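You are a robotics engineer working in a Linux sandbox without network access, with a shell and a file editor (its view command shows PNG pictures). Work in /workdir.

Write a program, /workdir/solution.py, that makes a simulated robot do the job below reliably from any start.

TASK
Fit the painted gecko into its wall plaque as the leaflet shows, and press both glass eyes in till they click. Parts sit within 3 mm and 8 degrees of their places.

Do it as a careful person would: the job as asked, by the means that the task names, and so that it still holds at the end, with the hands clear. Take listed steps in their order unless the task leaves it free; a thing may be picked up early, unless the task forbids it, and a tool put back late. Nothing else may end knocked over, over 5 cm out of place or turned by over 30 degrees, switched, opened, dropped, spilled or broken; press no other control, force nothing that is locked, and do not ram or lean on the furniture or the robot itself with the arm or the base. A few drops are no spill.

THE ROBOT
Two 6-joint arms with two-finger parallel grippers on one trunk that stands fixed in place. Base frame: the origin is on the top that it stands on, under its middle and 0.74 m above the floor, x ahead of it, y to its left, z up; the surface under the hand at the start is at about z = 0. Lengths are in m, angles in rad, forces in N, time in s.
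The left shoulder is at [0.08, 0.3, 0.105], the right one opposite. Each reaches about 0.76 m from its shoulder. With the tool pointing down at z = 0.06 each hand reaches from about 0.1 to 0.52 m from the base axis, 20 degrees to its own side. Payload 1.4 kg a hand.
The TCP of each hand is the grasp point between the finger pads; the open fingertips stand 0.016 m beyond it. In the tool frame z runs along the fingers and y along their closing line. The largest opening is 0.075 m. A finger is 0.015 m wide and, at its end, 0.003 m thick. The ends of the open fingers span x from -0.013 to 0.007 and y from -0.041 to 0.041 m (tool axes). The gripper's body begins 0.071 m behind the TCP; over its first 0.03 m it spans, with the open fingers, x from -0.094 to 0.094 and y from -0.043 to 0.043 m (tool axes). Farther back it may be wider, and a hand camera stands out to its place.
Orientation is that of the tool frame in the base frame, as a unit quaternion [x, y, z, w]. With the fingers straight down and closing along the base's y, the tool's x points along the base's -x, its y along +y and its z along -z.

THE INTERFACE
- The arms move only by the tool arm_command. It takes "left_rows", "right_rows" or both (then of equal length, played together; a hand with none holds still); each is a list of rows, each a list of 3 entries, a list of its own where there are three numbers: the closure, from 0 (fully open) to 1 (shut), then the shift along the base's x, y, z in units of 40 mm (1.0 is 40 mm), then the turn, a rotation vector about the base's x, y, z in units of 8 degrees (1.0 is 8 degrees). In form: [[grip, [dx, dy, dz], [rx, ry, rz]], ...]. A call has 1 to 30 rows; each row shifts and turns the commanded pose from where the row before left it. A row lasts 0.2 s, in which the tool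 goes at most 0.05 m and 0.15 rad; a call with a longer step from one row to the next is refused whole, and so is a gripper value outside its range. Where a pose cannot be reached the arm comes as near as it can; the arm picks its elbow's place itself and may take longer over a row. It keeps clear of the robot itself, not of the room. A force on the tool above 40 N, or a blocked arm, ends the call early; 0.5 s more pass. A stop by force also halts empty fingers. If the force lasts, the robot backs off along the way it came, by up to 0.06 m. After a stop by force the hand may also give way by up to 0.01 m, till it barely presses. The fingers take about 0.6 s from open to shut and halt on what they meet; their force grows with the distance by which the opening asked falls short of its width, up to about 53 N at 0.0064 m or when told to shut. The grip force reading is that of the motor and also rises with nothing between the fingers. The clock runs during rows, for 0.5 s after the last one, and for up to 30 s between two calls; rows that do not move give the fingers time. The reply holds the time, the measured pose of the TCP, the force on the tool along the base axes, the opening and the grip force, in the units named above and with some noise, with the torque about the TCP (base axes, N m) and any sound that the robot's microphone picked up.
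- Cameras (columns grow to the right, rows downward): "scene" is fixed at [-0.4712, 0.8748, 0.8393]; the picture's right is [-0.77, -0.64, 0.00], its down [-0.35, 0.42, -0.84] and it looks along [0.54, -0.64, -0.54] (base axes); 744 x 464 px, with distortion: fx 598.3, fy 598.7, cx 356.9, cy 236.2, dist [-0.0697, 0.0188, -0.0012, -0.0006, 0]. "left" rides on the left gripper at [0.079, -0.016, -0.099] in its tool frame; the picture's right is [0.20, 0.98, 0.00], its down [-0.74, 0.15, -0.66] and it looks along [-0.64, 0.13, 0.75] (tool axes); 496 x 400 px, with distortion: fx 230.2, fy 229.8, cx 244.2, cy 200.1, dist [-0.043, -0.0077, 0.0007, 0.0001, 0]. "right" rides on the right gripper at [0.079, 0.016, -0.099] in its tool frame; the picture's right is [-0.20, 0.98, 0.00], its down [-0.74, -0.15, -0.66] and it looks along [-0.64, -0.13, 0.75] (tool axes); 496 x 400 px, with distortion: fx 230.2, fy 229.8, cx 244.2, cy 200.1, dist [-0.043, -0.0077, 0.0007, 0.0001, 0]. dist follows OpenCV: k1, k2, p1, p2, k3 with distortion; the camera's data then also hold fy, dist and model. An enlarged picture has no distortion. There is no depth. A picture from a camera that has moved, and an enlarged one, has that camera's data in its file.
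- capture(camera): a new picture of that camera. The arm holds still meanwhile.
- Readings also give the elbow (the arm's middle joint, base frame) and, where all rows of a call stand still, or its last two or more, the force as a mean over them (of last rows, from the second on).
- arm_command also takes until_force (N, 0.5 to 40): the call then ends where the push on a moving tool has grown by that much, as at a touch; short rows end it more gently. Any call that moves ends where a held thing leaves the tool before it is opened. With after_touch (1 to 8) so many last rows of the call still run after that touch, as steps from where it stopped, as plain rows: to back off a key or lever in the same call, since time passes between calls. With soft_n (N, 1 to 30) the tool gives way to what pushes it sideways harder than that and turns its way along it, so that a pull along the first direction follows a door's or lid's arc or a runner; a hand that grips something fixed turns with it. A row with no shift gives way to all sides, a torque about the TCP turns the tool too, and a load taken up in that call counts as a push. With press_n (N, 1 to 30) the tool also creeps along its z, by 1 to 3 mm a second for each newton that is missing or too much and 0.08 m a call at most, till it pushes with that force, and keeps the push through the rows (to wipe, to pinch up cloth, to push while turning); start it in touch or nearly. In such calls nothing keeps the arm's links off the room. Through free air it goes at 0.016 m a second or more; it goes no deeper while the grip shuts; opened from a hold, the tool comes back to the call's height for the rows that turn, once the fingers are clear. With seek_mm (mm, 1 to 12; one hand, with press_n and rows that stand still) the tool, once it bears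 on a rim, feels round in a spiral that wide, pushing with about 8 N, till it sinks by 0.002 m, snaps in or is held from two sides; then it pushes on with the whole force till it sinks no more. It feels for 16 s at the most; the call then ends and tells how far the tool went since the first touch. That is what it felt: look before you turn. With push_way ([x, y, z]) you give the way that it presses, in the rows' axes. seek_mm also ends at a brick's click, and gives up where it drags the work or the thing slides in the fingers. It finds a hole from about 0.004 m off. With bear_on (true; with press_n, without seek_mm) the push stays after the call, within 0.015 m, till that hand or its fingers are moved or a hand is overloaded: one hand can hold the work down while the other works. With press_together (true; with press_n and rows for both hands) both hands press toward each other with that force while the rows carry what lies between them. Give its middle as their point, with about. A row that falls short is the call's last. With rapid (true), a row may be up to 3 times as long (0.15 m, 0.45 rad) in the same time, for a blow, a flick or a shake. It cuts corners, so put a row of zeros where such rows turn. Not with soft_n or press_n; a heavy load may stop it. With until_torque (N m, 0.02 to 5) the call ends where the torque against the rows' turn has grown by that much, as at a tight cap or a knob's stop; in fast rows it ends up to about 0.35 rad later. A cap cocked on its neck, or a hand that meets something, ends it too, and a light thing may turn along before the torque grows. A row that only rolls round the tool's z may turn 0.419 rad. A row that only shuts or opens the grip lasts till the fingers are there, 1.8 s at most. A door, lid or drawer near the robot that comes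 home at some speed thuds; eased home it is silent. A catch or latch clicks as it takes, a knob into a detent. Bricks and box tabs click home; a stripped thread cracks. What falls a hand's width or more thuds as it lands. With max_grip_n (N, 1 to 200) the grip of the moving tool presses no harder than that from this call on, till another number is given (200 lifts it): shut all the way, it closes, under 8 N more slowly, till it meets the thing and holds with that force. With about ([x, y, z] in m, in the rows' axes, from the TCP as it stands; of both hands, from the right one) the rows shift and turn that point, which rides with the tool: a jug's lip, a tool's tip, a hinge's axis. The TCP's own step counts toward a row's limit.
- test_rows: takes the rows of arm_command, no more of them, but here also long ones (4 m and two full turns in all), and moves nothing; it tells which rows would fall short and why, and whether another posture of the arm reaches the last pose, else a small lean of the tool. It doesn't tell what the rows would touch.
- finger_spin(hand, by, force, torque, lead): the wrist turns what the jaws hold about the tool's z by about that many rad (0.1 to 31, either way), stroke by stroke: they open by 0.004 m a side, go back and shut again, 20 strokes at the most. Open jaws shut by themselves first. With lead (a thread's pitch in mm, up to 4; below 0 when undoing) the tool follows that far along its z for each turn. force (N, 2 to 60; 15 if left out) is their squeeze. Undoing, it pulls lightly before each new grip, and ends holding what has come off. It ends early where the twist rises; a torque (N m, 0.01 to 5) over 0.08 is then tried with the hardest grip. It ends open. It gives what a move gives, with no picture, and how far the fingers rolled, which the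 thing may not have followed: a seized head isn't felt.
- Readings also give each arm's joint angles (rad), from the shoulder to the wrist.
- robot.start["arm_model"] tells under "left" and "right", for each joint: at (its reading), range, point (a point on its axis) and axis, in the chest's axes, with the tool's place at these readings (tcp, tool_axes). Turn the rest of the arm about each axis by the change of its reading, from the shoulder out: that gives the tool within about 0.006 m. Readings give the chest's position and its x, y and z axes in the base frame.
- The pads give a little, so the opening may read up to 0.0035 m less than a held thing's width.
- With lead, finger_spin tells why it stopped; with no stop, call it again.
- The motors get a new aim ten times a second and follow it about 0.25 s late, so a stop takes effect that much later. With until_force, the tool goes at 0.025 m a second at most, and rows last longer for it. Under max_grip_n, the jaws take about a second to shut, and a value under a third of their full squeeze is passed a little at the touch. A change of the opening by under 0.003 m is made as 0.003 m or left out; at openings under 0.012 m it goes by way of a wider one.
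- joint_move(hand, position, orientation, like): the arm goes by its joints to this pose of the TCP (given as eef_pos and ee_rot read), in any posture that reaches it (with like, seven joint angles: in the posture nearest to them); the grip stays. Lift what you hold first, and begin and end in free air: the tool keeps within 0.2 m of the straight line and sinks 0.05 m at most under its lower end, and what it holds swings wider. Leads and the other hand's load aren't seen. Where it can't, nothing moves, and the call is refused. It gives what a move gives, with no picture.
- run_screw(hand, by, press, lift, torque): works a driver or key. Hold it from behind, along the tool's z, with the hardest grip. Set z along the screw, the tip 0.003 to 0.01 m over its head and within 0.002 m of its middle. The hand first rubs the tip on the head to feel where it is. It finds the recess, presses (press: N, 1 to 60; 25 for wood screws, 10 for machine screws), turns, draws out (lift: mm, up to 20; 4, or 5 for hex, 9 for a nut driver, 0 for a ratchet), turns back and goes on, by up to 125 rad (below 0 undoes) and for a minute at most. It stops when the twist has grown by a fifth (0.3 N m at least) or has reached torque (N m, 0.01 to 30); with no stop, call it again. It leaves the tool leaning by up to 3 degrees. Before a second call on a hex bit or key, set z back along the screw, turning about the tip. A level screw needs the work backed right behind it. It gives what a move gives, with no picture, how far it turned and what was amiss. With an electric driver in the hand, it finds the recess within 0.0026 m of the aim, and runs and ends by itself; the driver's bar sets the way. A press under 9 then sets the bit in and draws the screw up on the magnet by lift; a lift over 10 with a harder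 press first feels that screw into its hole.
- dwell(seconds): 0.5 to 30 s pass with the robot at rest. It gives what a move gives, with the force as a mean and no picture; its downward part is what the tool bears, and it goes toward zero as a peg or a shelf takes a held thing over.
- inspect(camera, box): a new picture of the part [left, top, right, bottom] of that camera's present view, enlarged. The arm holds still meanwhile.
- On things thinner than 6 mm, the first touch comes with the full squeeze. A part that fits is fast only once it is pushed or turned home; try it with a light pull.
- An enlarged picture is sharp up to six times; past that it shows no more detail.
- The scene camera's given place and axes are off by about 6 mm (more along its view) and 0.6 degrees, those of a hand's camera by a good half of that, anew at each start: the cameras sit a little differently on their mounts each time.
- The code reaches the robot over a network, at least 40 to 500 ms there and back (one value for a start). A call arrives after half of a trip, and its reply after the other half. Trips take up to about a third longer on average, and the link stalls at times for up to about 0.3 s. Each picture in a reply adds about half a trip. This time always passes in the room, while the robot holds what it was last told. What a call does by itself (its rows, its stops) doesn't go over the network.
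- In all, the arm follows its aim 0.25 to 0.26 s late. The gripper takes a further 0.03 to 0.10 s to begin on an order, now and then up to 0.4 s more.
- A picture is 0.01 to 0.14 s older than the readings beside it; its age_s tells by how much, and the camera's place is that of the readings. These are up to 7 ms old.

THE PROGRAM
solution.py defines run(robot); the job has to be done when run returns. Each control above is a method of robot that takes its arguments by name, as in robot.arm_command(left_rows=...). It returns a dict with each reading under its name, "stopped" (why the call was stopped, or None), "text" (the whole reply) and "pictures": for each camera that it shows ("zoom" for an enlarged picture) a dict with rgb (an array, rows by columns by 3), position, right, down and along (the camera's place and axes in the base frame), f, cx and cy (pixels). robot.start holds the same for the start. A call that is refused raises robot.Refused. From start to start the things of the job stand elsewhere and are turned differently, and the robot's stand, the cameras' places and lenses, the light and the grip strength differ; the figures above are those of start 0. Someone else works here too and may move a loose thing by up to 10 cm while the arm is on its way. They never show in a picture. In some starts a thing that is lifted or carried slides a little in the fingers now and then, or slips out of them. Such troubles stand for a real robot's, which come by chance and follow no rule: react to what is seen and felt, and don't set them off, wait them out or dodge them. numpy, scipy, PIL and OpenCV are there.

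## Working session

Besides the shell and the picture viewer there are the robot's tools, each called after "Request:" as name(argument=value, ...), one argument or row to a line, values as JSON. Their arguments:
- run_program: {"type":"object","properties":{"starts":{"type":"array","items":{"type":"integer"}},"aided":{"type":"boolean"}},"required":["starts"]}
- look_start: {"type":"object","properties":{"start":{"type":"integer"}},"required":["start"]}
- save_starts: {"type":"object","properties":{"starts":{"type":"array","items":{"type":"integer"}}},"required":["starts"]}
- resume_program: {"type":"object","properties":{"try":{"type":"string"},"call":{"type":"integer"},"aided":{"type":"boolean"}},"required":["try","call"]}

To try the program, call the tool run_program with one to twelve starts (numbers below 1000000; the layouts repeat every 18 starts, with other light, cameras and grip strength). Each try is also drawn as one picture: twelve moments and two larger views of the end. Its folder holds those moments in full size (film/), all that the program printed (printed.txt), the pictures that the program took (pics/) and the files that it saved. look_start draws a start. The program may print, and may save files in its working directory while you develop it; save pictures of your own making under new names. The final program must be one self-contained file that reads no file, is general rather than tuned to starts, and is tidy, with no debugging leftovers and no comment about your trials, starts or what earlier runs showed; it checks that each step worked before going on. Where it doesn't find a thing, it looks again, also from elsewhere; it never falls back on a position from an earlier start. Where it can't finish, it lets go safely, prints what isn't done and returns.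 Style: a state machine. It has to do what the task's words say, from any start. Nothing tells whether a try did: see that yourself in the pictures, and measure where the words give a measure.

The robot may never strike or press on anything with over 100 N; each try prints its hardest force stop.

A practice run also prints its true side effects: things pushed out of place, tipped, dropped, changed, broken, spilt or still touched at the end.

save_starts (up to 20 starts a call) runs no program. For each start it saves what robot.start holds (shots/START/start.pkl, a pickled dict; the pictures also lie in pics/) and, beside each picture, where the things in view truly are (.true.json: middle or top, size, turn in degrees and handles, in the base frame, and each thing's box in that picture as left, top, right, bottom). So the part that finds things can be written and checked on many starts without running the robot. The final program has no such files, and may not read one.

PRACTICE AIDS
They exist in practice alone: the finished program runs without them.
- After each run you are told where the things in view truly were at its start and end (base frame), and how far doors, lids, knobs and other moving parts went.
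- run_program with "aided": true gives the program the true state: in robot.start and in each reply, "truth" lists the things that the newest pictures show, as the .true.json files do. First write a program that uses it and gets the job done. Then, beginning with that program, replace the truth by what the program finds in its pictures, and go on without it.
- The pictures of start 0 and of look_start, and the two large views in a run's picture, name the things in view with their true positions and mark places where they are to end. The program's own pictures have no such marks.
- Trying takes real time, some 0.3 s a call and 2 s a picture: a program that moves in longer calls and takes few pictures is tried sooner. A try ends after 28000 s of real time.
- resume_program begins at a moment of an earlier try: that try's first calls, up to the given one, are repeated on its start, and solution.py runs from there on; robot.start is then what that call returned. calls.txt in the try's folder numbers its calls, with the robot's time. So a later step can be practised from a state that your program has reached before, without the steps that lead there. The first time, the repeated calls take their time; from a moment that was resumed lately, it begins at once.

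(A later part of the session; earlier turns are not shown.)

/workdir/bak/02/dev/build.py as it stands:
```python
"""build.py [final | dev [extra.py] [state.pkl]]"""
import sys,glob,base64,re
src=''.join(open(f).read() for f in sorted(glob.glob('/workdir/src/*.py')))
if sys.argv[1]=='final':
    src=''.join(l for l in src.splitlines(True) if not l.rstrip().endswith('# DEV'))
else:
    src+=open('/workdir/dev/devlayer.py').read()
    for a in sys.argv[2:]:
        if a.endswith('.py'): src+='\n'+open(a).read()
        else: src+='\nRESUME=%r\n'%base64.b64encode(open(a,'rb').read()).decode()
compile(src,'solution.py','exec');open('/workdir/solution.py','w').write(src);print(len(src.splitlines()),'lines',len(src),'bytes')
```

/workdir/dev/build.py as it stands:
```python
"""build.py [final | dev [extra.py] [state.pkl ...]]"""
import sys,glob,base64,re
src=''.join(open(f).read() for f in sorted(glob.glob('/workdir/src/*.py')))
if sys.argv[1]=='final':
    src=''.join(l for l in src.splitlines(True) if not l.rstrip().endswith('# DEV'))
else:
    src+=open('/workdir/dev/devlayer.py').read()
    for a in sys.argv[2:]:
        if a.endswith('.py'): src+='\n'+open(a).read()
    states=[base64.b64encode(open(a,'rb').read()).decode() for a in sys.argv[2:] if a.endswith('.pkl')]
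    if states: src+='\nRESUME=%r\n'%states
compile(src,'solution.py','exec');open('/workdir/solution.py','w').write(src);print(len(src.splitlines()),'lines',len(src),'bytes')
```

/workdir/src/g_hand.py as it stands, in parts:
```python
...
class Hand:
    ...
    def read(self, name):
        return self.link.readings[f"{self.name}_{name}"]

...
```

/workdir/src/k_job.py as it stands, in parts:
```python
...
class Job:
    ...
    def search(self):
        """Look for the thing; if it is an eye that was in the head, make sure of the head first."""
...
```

Request:
resume_program(
  try="030_start3019",
  call=290,
  aided=true,
)

```text
start 3019: the program ran to its end; ended at 377 s after 26 calls; force stops 0; side effects: gk hind left is still touched; picture: runs/031_start3019/film.png
truly, at the start (base frame, m): gecko plaque middle [0.379, 0.053, 0.008], turned -90.0 degrees; gecko body middle [0.326, 0.499, 0.008], turned -178.0 degrees; gecko head middle [0.238, -0.201, 0.018], turned 6.0 degrees; thick tail piece middle [0.339, -0.318, 0.018], turned -33.0 degrees; curled tail piece middle [0.202, 0.149, 0.008], turned -136.0 degrees; right front leg middle [0.219, -0.121, 0.008], turned -117.0 degrees; left front leg middle [0.379, 0.301, 0.018], turned -107.0 degrees; right hind leg middle [0.381, 0.387, 0.018], turned -173.0 degrees; left hind leg middle [0.353, -0.206, 0.018], turned -60.0 degrees; glass eye middle [0.455, 0.319, 0.021], turned -92.0 degrees; glass eye middle [0.616, 0.409, 0.006], turned 177.0 degrees; right gecko board middle [0.36, -0.245, 0.005], turned -90.0 degrees; left gecko board middle [0.356, 0.343, 0.009], turned -92.0 degrees; gecko leaflet middle [0.621, 0.031, 0.133], turned -92.0 degrees
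truly, at the end (base frame, m): gecko plaque middle [0.379, 0.053, 0.008], turned -90.0 degrees; gecko body middle [0.376, 0.083, 0.018], turned -90.0 degrees; gecko head middle [0.385, 0.165, 0.018], turned -90.0 degrees; thick tail piece middle [0.382, -0.013, 0.018], turned -90.0 degrees; curled tail piece middle [0.343, -0.045, 0.018], turned -89.0 degrees; right front leg middle [0.424, 0.121, 0.018], turned -90.0 degrees; left front leg middle [0.337, 0.14, 0.018], turned -91.0 degrees; right hind leg middle [0.381, 0.387, 0.018], turned -173.0 degrees; left hind leg middle [0.283, -0.233, 0.059], turned -34.0 degrees; glass eye middle [0.455, 0.319, 0.021], turned -92.0 degrees; glass eye middle [0.616, 0.409, 0.006], turned 177.0 degrees; right gecko board middle [0.36, -0.245, 0.005], turned -90.0 degrees; left gecko board middle [0.356, 0.343, 0.009], turned -92.0 degrees; gecko leaflet middle [0.621, 0.031, 0.133], turned -92.0 degrees
Looking for the left hind leg.
316 t377 end: calls 316 pics 8 real 29 cpu 4 MB 188 attempts [1 1 2 1 1 1 2 0 0 0]
```

Request:
resume_program(
  try="030_start3014",
  call=191,
  aided=true,
)

```text
start 3014: the program ran to its end; ended at 244 s after 25 calls; force stops 0; side effects: gk tail root is still touched; picture: runs/032_start3014/film.png
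truly, at the start (base frame, m): gecko plaque middle [0.351, 0.058, 0.008], turned -90.0 degrees; gecko body middle [0.466, 0.415, 0.018], turned -16.0 degrees; gecko head middle [0.44, -0.151, 0.018], turned -44.0 degrees; thick tail piece middle [0.211, -0.153, 0.015], turned 64.0 degrees; curled tail piece middle [0.241, 0.488, 0.008], turned -22.0 degrees; right front leg middle [0.445, -0.328, 0.018], turned -52.0 degrees; left front leg middle [0.385, 0.304, 0.018], turned -105.0 degrees; right hind leg middle [0.19, 0.234, 0.008], turned 11.0 degrees; left hind leg middle [0.353, -0.206, 0.018], turned -60.0 degrees; glass eye middle [0.46, 0.325, 0.021], turned -90.0 degrees; glass eye middle [0.348, 0.133, 0.016], turned 4.0 degrees; left gecko board middle [0.36, 0.345, 0.009], turned -90.0 degrees; right gecko board middle [0.36, -0.245, 0.005], turned -90.0 degrees; gecko leaflet middle [0.61, 0.043, 0.133], turned -91.0 degrees
truly, at the end (base frame, m): gecko plaque middle [0.351, 0.058, 0.008], turned -90.0 degrees; gecko body middle [0.349, 0.088, 0.018], turned -90.0 degrees; gecko head middle [0.358, 0.168, 0.018], turned -90.0 degrees; thick tail piece middle [0.211, -0.156, 0.058], turned 65.0 degrees; curled tail piece middle [0.241, 0.488, 0.008], turned -22.0 degrees; right front leg middle [0.445, -0.328, 0.018], turned -52.0 degrees; left front leg middle [0.385, 0.304, 0.018], turned -105.0 degrees; right hind leg middle [0.19, 0.234, 0.008], turned 11.0 degrees; left hind leg middle [0.353, -0.206, 0.018], turned -60.0 degrees; glass eye middle [0.46, 0.325, 0.021], turned -90.0 degrees; glass eye middle [0.228, 0.059, 0.006], turned -110.0 degrees; right gecko board middle [0.36, -0.245, 0.005], turned -90.0 degrees; left gecko board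 middle [0.36, 0.345, 0.009], turned -90.0 degrees
216 t244 end: calls 216 pics 6 real 24 cpu 2 MB 165 attempts [1 1 1 0 0 0 0 0 0 1]
```

```bash
cd /workdir; python3 dev/build.py final && python3 dev/lint.py; mkdir -p bak/10; cp src/*.py bak/10/; cp solution.py bak/10/solution_final.py; grep -n -i -E "#.*(trial|start [0-9]|run [0-9]|earlier|layout|tuned)" solution.py; md5sum solution.py
```

```text
2536 lines 125531 bytes
unused ['__init__', 'align', 'approach', 'calibrate', 'carry', 'choose', 'give_up', 'grasp', 'insert', 'prepare', 'regain', 'release', 'retreat', 'set_down', 'survey', 'verify']
undefined top cant
7310503e2fd9571c4d8d4f1500be571c  solution.py
```

Request:
run_program(
  starts=[4014,4015,4016,4017,4018,4019],
  aided=false,
)

```text
start 4014: the program ran to its end; ended at 656 s after 483 calls; force stops 0; side effects: none; picture: runs/033_start4014/film.png
truly, at the start (base frame, m): gecko plaque middle [0.325, -0.056, 0.008], turned -91.0 degrees; gecko body middle [0.383, 0.351, 0.018], turned -159.0 degrees; gecko head middle [0.175, -0.214, 0.008], turned -130.0 degrees; thick tail piece middle [0.251, -0.444, 0.018], turned -141.0 degrees; curled tail piece middle [0.24, 0.282, 0.018], turned 66.0 degrees; right front leg middle [0.42, -0.377, 0.018], turned -9.0 degrees; left front leg middle [0.335, 0.204, 0.018], turned -105.0 degrees; right hind leg middle [0.458, 0.26, 0.014], turned -96.0 degrees; left hind leg middle [0.299, -0.304, 0.018], turned -60.0 degrees; glass eye middle [0.41, 0.225, 0.021], turned -90.0 degrees; glass eye middle [0.279, 0.397, 0.006], turned -8.0 degrees; left gecko board middle [0.31, 0.245, 0.009], turned -90.0 degrees; right gecko board middle [0.306, -0.343, 0.005], turned -90.0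 degrees; gecko leaflet middle [0.565, -0.034, 0.133], turned -91.0 degrees
truly, at the end (base frame, m): gecko plaque middle [0.325, -0.056, 0.008], turned -91.0 degrees; gecko body middle [0.324, -0.026, 0.018], turned -91.0 degrees; gecko head middle [0.334, 0.055, 0.018], turned -93.0 degrees; thick tail piece middle [0.328, -0.122, 0.018], turned -90.0 degrees; curled tail piece middle [0.287, -0.152, 0.018], turned -91.0 degrees; right front leg middle [0.372, 0.012, 0.018], turned -91.0 degrees; left front leg middle [0.284, 0.032, 0.018], turned -92.0 degrees; right hind leg middle [0.374, -0.067, 0.018], turned -91.0 degrees; left hind leg middle [0.284, -0.075, 0.018], turned -91.0 degrees; glass eye middle [0.346, 0.054, 0.029], turned -175.0 degrees; right gecko board middle [0.306, -0.343, 0.005], turned -90.0 degrees; left gecko board middle [0.31, 0.245, 0.009], turned -90.0 degrees
The eye is set on its socket.
The eye has clicked home.
The eye is set on its socket.
The eye has clicked home.
Done: both eyes are home, and every part sits within 0.8 mm and 1.7 degrees of its place.

start 4015: the program ran to its end; ended at 711 s after 559 calls; force stops 0; side effects: none; picture: runs/033_start4015/film.png
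truly, at the start (base frame, m): gecko plaque middle [0.32, 0.0, 0.008], turned -90.0 degrees; gecko body middle [0.305, 0.388, 0.018], turned 85.0 degrees; gecko head middle [0.175, -0.194, 0.016], turned -43.0 degrees; thick tail piece middle [0.174, -0.418, 0.008], turned -8.0 degrees; curled tail piece middle [0.162, 0.198, 0.014], turned 155.0 degrees; right front leg middle [0.358, -0.377, 0.018], turned -157.0 degrees; left front leg middle [0.335, 0.254, 0.018], turned -105.0 degrees; right hind leg middle [0.2, 0.305, 0.018], turned -136.0 degrees; left hind leg middle [0.303, -0.256, 0.018], turned -60.0 degrees; glass eye middle [0.41, 0.275, 0.021], turned -90.0 degrees; glass eye middle [0.189, 0.43, 0.006], turned -39.0 degrees; left gecko board middle [0.31, 0.295, 0.009], turned -90.0 degrees; right gecko board middle [0.31, -0.295, 0.005], turned -90.0 degrees; gecko leaflet middle [0.572, -0.023, 0.133], turned -91.0 degrees
truly, at the end (base frame, m): gecko plaque middle [0.32, 0.0, 0.008], turned -90.0 degrees; gecko body middle [0.319, 0.03, 0.018], turned -91.0 degrees; gecko head middle [0.327, 0.112, 0.018], turned -90.0 degrees; thick tail piece middle [0.323, -0.066, 0.018], turned -90.0 degrees; curled tail piece middle [0.284, -0.097, 0.018], turned -90.0 degrees; right front leg middle [0.366, 0.068, 0.018], turned -90.0 degrees; left front leg middle [0.279, 0.087, 0.018], turned -90.0 degrees; right hind leg middle [0.369, -0.011, 0.018], turned -91.0 degrees; left hind leg middle [0.279, -0.02, 0.018], turned -90.0 degrees; glass eye middle [0.318, 0.111, 0.029], turned 73.0 degrees; glass eye middle [0.339, 0.112, 0.029], turned -173.0 degrees; left gecko board middle [0.31, 0.295, 0.009], turned -90.0 degrees; right gecko board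 middle [0.31, -0.295, 0.005], turned -90.0 degrees
The eye is set on its socket.
The eye has clicked home.
The eye is set on its socket.
The eye has clicked home.
Done: both eyes are home, and every part sits within 0.9 mm and 1.0 degrees of its place.

start 4016: the program ran to its end; ended at 658 s after 547 calls; force stops 0; side effects: none; picture: runs/033_start4016/film.png
truly, at the start (base frame, m): gecko plaque middle [0.379, -0.045, 0.008], turned -92.0 degrees; gecko body middle [0.266, 0.23, 0.018], turned -143.0 degrees; gecko head middle [0.45, -0.364, 0.018], turned 112.0 degrees; thick tail piece middle [0.333, -0.434, 0.018], turned 106.0 degrees; curled tail piece middle [0.285, 0.375, 0.008], turned 158.0 degrees; right front leg middle [0.532, -0.343, 0.008], turned -159.0 degrees; left front leg middle [0.385, 0.204, 0.018], turned -105.0 degrees; right hind leg middle [0.528, 0.298, 0.008], turned 32.0 degrees; left hind leg middle [0.353, -0.306, 0.018], turned -60.0 degrees; glass eye middle [0.46, 0.225, 0.021], turned -90.0 degrees; glass eye middle [0.515, 0.455, 0.006], turned -99.0 degrees; left gecko board middle [0.36, 0.245, 0.009], turned -90.0 degrees; right gecko board middle [0.36, -0.345, 0.005], turned -90.0 degrees; gecko leaflet middle [0.623, -0.022, 0.133], turned -92.0 degrees
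truly, at the end (base frame, m): gecko plaque middle [0.379, -0.045, 0.008], turned -92.0 degrees; gecko body middle [0.378, -0.015, 0.018], turned -92.0 degrees; gecko head middle [0.39, 0.066, 0.018], turned -94.0 degrees; thick tail piece middle [0.381, -0.111, 0.018], turned -92.0 degrees; curled tail piece middle [0.339, -0.141, 0.018], turned -92.0 degrees; right front leg middle [0.427, 0.021, 0.018], turned -92.0 degrees; left front leg middle [0.34, 0.044, 0.018], turned -92.0 degrees; right hind leg middle [0.427, -0.057, 0.018], turned -92.0 degrees; left hind leg middle [0.338, -0.063, 0.018], turned -92.0 degrees; glass eye middle [0.402, 0.065, 0.029], turned 52.0 degrees; glass eye middle [0.381, 0.066, 0.029], turned -169.0 degrees; right gecko board middle [0.36, -0.345, 0.005], turned -90.0 degrees
The thick tail has slipped out of the fingers.
Looking for the thick tail.
Looking for the thick tail.
Looking for the curled tail.
The eye is set on its socket.
The eye has clicked home.
The eye is set on its socket.
The eye has clicked home.
Done: both eyes are home, and every part sits within 0.9 mm and 1.6 degrees of its place.

start 4017: the program ran to its end; ended at 749 s after 575 calls; force stops 0; side effects: none; picture: runs/033_start4017/film.png
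truly, at the start (base frame, m): gecko plaque middle [0.375, -0.057, 0.008], turned -89.0 degrees; gecko body middle [0.493, 0.282, 0.018], turned 176.0 degrees; gecko head middle [0.516, -0.452, 0.008], turned 65.0 degrees; thick tail piece middle [0.235, -0.404, 0.018], turned -122.0 degrees; curled tail piece middle [0.244, 0.293, 0.018], turned 4.0 degrees; right front leg middle [0.198, -0.313, 0.008], turned -59.0 degrees; left front leg middle [0.385, 0.204, 0.018], turned -105.0 degrees; right hind leg middle [0.253, 0.388, 0.008], turned -51.0 degrees; left hind leg middle [0.353, -0.306, 0.018], turned -60.0 degrees; glass eye middle [0.46, 0.225, 0.021], turned -90.0 degrees; glass eye middle [0.304, 0.184, 0.016], turned 64.0 degrees; left gecko board middle [0.36, 0.245, 0.009], turned -90.0 degrees; right gecko board middle [0.36, -0.345, 0.005], turned -90.0 degrees; gecko leaflet middle [0.633, -0.039, 0.133], turned -90.0 degrees
truly, at the end (base frame, m): gecko plaque middle [0.375, -0.057, 0.008], turned -89.0 degrees; gecko body middle [0.373, -0.027, 0.018], turned -89.0 degrees; gecko head middle [0.381, 0.055, 0.018], turned -89.0 degrees; thick tail piece middle [0.379, -0.123, 0.018], turned -89.0 degrees; curled tail piece middle [0.339, -0.154, 0.018], turned -89.0 degrees; right front leg middle [0.42, 0.011, 0.018], turned -89.0 degrees; left front leg middle [0.333, 0.03, 0.018], turned -90.0 degrees; right hind leg middle [0.425, -0.067, 0.018], turned -90.0 degrees; left hind leg middle [0.334, -0.077, 0.018], turned -89.0 degrees; glass eye middle [0.372, 0.054, 0.029], turned 166.0 degrees; right gecko board middle [0.36, -0.345, 0.005], turned -90.0 degrees; left gecko board middle [0.36, 0.245, 0.009], turned -90.0 degrees
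The thick tail has slipped out of the fingers.
Looking for the thick tail.
The thick tail has slipped out of the fingers.
Looking for the thick tail.
The eye is set on its socket.
The eye has clicked home.
The eye is set on its socket.
The eye has clicked home.
Done: both eyes are home, and every part sits within 0.7 mm and 0.9 degrees of its place.

start 4018: the program ran to its end; ended at 645 s after 487 calls; force stops 0; side effects: none; picture: runs/033_start4018/film.png
truly, at the start (base frame, m): gecko plaque middle [0.37, 0.0, 0.008], turned -90.0 degrees; gecko body middle [0.356, 0.396, 0.018], turned 98.0 degrees; gecko head middle [0.189, -0.352, 0.008], turned -135.0 degrees; thick tail piece middle [0.449, -0.202, 0.018], turned -3.0 degrees; curled tail piece middle [0.304, 0.263, 0.018], turned 101.0 degrees; right front leg middle [0.352, -0.369, 0.018], turned -164.0 degrees; left front leg middle [0.385, 0.254, 0.018], turned -105.0 degrees; right hind leg middle [0.274, 0.394, 0.018], turned -91.0 degrees; left hind leg middle [0.353, -0.256, 0.018], turned -60.0 degrees; glass eye middle [0.46, 0.275, 0.021], turned -90.0 degrees; glass eye middle [0.442, 0.17, 0.006], turned -31.0 degrees; right gecko board middle [0.36, -0.295, 0.005], turned -90.0 degrees; left gecko board middle [0.36, 0.295, 0.009], turned -90.0 degrees; gecko leaflet middle [0.614, 0.014, 0.133], turned -93.0 degrees
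truly, at the end (base frame, m): gecko plaque middle [0.37, 0.0, 0.008], turned -90.0 degrees; gecko body middle [0.368, 0.03, 0.018], turned -90.0 degrees; gecko head middle [0.377, 0.111, 0.018], turned -92.0 degrees; thick tail piece middle [0.374, -0.066, 0.018], turned -89.0 degrees; curled tail piece middle [0.334, -0.098, 0.018], turned -90.0 degrees; right front leg middle [0.416, 0.068, 0.018], turned -90.0 degrees; left front leg middle [0.329, 0.087, 0.018], turned -91.0 degrees; right hind leg middle [0.419, -0.011, 0.018], turned -90.0 degrees; left hind leg middle [0.33, -0.019, 0.018], turned -90.0 degrees; glass eye middle [0.368, 0.111, 0.029], turned -124.0 degrees; glass eye middle [0.389, 0.11, 0.029], turned -137.0 degrees; right gecko board middle [0.36, -0.295, 0.005], turned -90.0 degrees; left gecko board middle [0.36, 0.295, 0.009], turned -90.0 degrees
Looking for the curled tail.
The eye is set on its socket.
The eye has clicked home.
The eye is set on its socket.
The eye has clicked home.
Done: both eyes are home, and every part sits within 1.0 mm and 2.1 degrees of its place.

start 4019: the program ran to its end; ended at 579 s after 456 calls; force stops 0; side effects: none; picture: runs/033_start4019/film.png
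truly, at the start (base frame, m): gecko plaque middle [0.302, 0.012, 0.008], turned -94.0 degrees; gecko body middle [0.384, 0.425, 0.015], turned -82.0 degrees; gecko head middle [0.408, -0.271, 0.018], turned -111.0 degrees; thick tail piece middle [0.233, -0.407, 0.017], turned 92.0 degrees; right front leg middle [0.307, -0.4, 0.018], turned 106.0 degrees; left front leg middle [0.335, 0.254, 0.018], turned -105.0 degrees; right hind leg middle [0.173, 0.386, 0.015], turned 56.0 degrees; left hind leg middle [0.303, -0.256, 0.018], turned -60.0 degrees; glass eye middle [0.41, 0.275, 0.021], turned -90.0 degrees; glass eye middle [0.441, -0.024, 0.006], turned 109.0 degrees; left gecko board middle [0.31, 0.295, 0.009], turned -90.0 degrees; right gecko board middle [0.31, -0.295, 0.005], turned -90.0 degrees; gecko leaflet middle [0.567, 0.035, 0.133], turned -91.0 degrees; left herb greenhouse board middle [0.45, 0.45, -0.282], turned -90.0 degrees
truly, at the end (base frame, m): gecko plaque middle [0.302, 0.012, 0.008], turned -94.0 degrees; gecko body middle [0.303, 0.041, 0.018], turned -94.0 degrees; thick tail piece middle [0.301, -0.054, 0.018], turned -94.0 degrees; curled tail piece middle [0.259, -0.083, 0.018], turned -94.0 degrees; right front leg middle [0.352, 0.076, 0.018], turned -94.0 degrees; left front leg middle [0.267, 0.101, 0.018], turned -94.0 degrees; right hind leg middle [0.349, -0.002, 0.018], turned -94.0 degrees; left hind leg middle [0.26, -0.005, 0.018], turned -94.0 degrees; glass eye middle [0.307, 0.123, 0.029], turned -163.0 degrees; left gecko board middle [0.31, 0.295, 0.009], turned -90.0 degrees; right gecko board middle [0.31, -0.295, 0.005], turned -90.0 degrees
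The eye is set on its socket.
The eye has clicked home.
The eye is set on its socket.
The eye has clicked home.
Done: both eyes are home, and every part sits within 0.9 mm and 1.7 degrees of its place.
```

```bash
cd /workdir; python3 - <<'E'
import glob,re,collections
C=collections.Counter();S=[]
for r in sorted(glob.glob('runs/02[567]_*')+glob.glob('runs/030_*')):
    try: L=open(r+'/log.txt').read().split('\n')
    except: continue
    w=None
    for i,l in enumerate(L):
        if '== GRASP' in l: name=l.split('GRASP ')[1]
        if ' width ' in l: w=l.split()[-2:];C[name,w[1]]+=1
        if 'hold change' in l: h=l.split('hold change')[1]
        m=re.search(r'\d REGAIN (.*) (0\.00[0-3]\d)',l)
        if m: print(r[5:],l,'grip',w,'last hold change',h)
print({k:v for k,v in C.items() if 'thick' in k[0]})
E
ls runs/033_start4017/pics | grep png | sed -n 48,100p | tr '\n' ' '
```

```text
026_start372 197 t307 REGAIN curled tail 0.0000 grip ['0.0169', '0.0155'] last hold change  [-4.53 19.21 -46.73 0.37 0.37 -29.85]
026_start372 213 t335 REGAIN curled tail 0.0000 grip ['0.0158', '0.0150'] last hold change  [-1.04 -2.44 -43.52 -0.49 -0.71 3.93]
027_start733 208 t296 REGAIN thick tail 0.0000 grip ['0.0198', '0.0204'] last hold change  [-8.58 -2.91 -41.79 0.35 -0.01 3.23]
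027_start736 173 t213 REGAIN thick tail 0.0000 grip ['0.0199', '0.0204'] last hold change  [-17.69 -2.79 -41.34 -0.06 -0.09 4.80]
030_start3012 121 t159 REGAIN head 0.0000 grip ['0.0385', '0.0393'] last hold change  [0.12 0.33 0.55 -0.15 0.53 -0.62]
{('thick tail', '0.0204'): 49, ('thick tail', '0.0230'): 3, ('thick tail', '0.0180'): 5, ('thick tail', '0.0275'): 2, ('thick tail', '0.0160'): 3}
137_zoom.png 139_zoom.png 141_zoom.png 144_zoom.png 151_zoom.png 154_zoom.png 158_zoom.png 160_zoom.png 169_zoom.png 174_zoom.png 184_zoom.png 191_zoom.png 193_zoom.png 201_zoom.png 204_zoom.png 206_zoom.png 209_zoom.png 211_zoom.png 217_zoom.png 223_zoom.png 225_zoom.png 230_zoom.png 236_right.png 237_zoom.png 240_zoom.png 242_zoom.png 248_zoom.png 253_right.png 254_zoom.png 257_zoom.png 259_zoom.png 265_zoom.png 268_zoom.png 270_zoom.png 272_zoom.png 274_zoom.png 281_zoom.png 286_zoom.png 288_zoom.png 294_zoom.png 297_zoom.png 306_zoom.png 311_zoom.png 314_zoom.png 322_zoom.png 325_zoom.png 327_zoom.png 329_zoom.png 331_zoom.png 338_zoom.png 343_zoom.png 345_zoom.png 356_zoom.png 
```

```bash
cd /workdir && md5sum solution.py bak/10/solution_final.py && wc -l solution.py && ls runs | tail -8
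```

```text
7310503e2fd9571c4d8d4f1500be571c  solution.py
7310503e2fd9571c4d8d4f1500be571c  bak/10/solution_final.py
2536 solution.py
031_start3019
032_start3014
033_start4014
033_start4015
033_start4016
033_start4017
033_start4018
033_start4019
```

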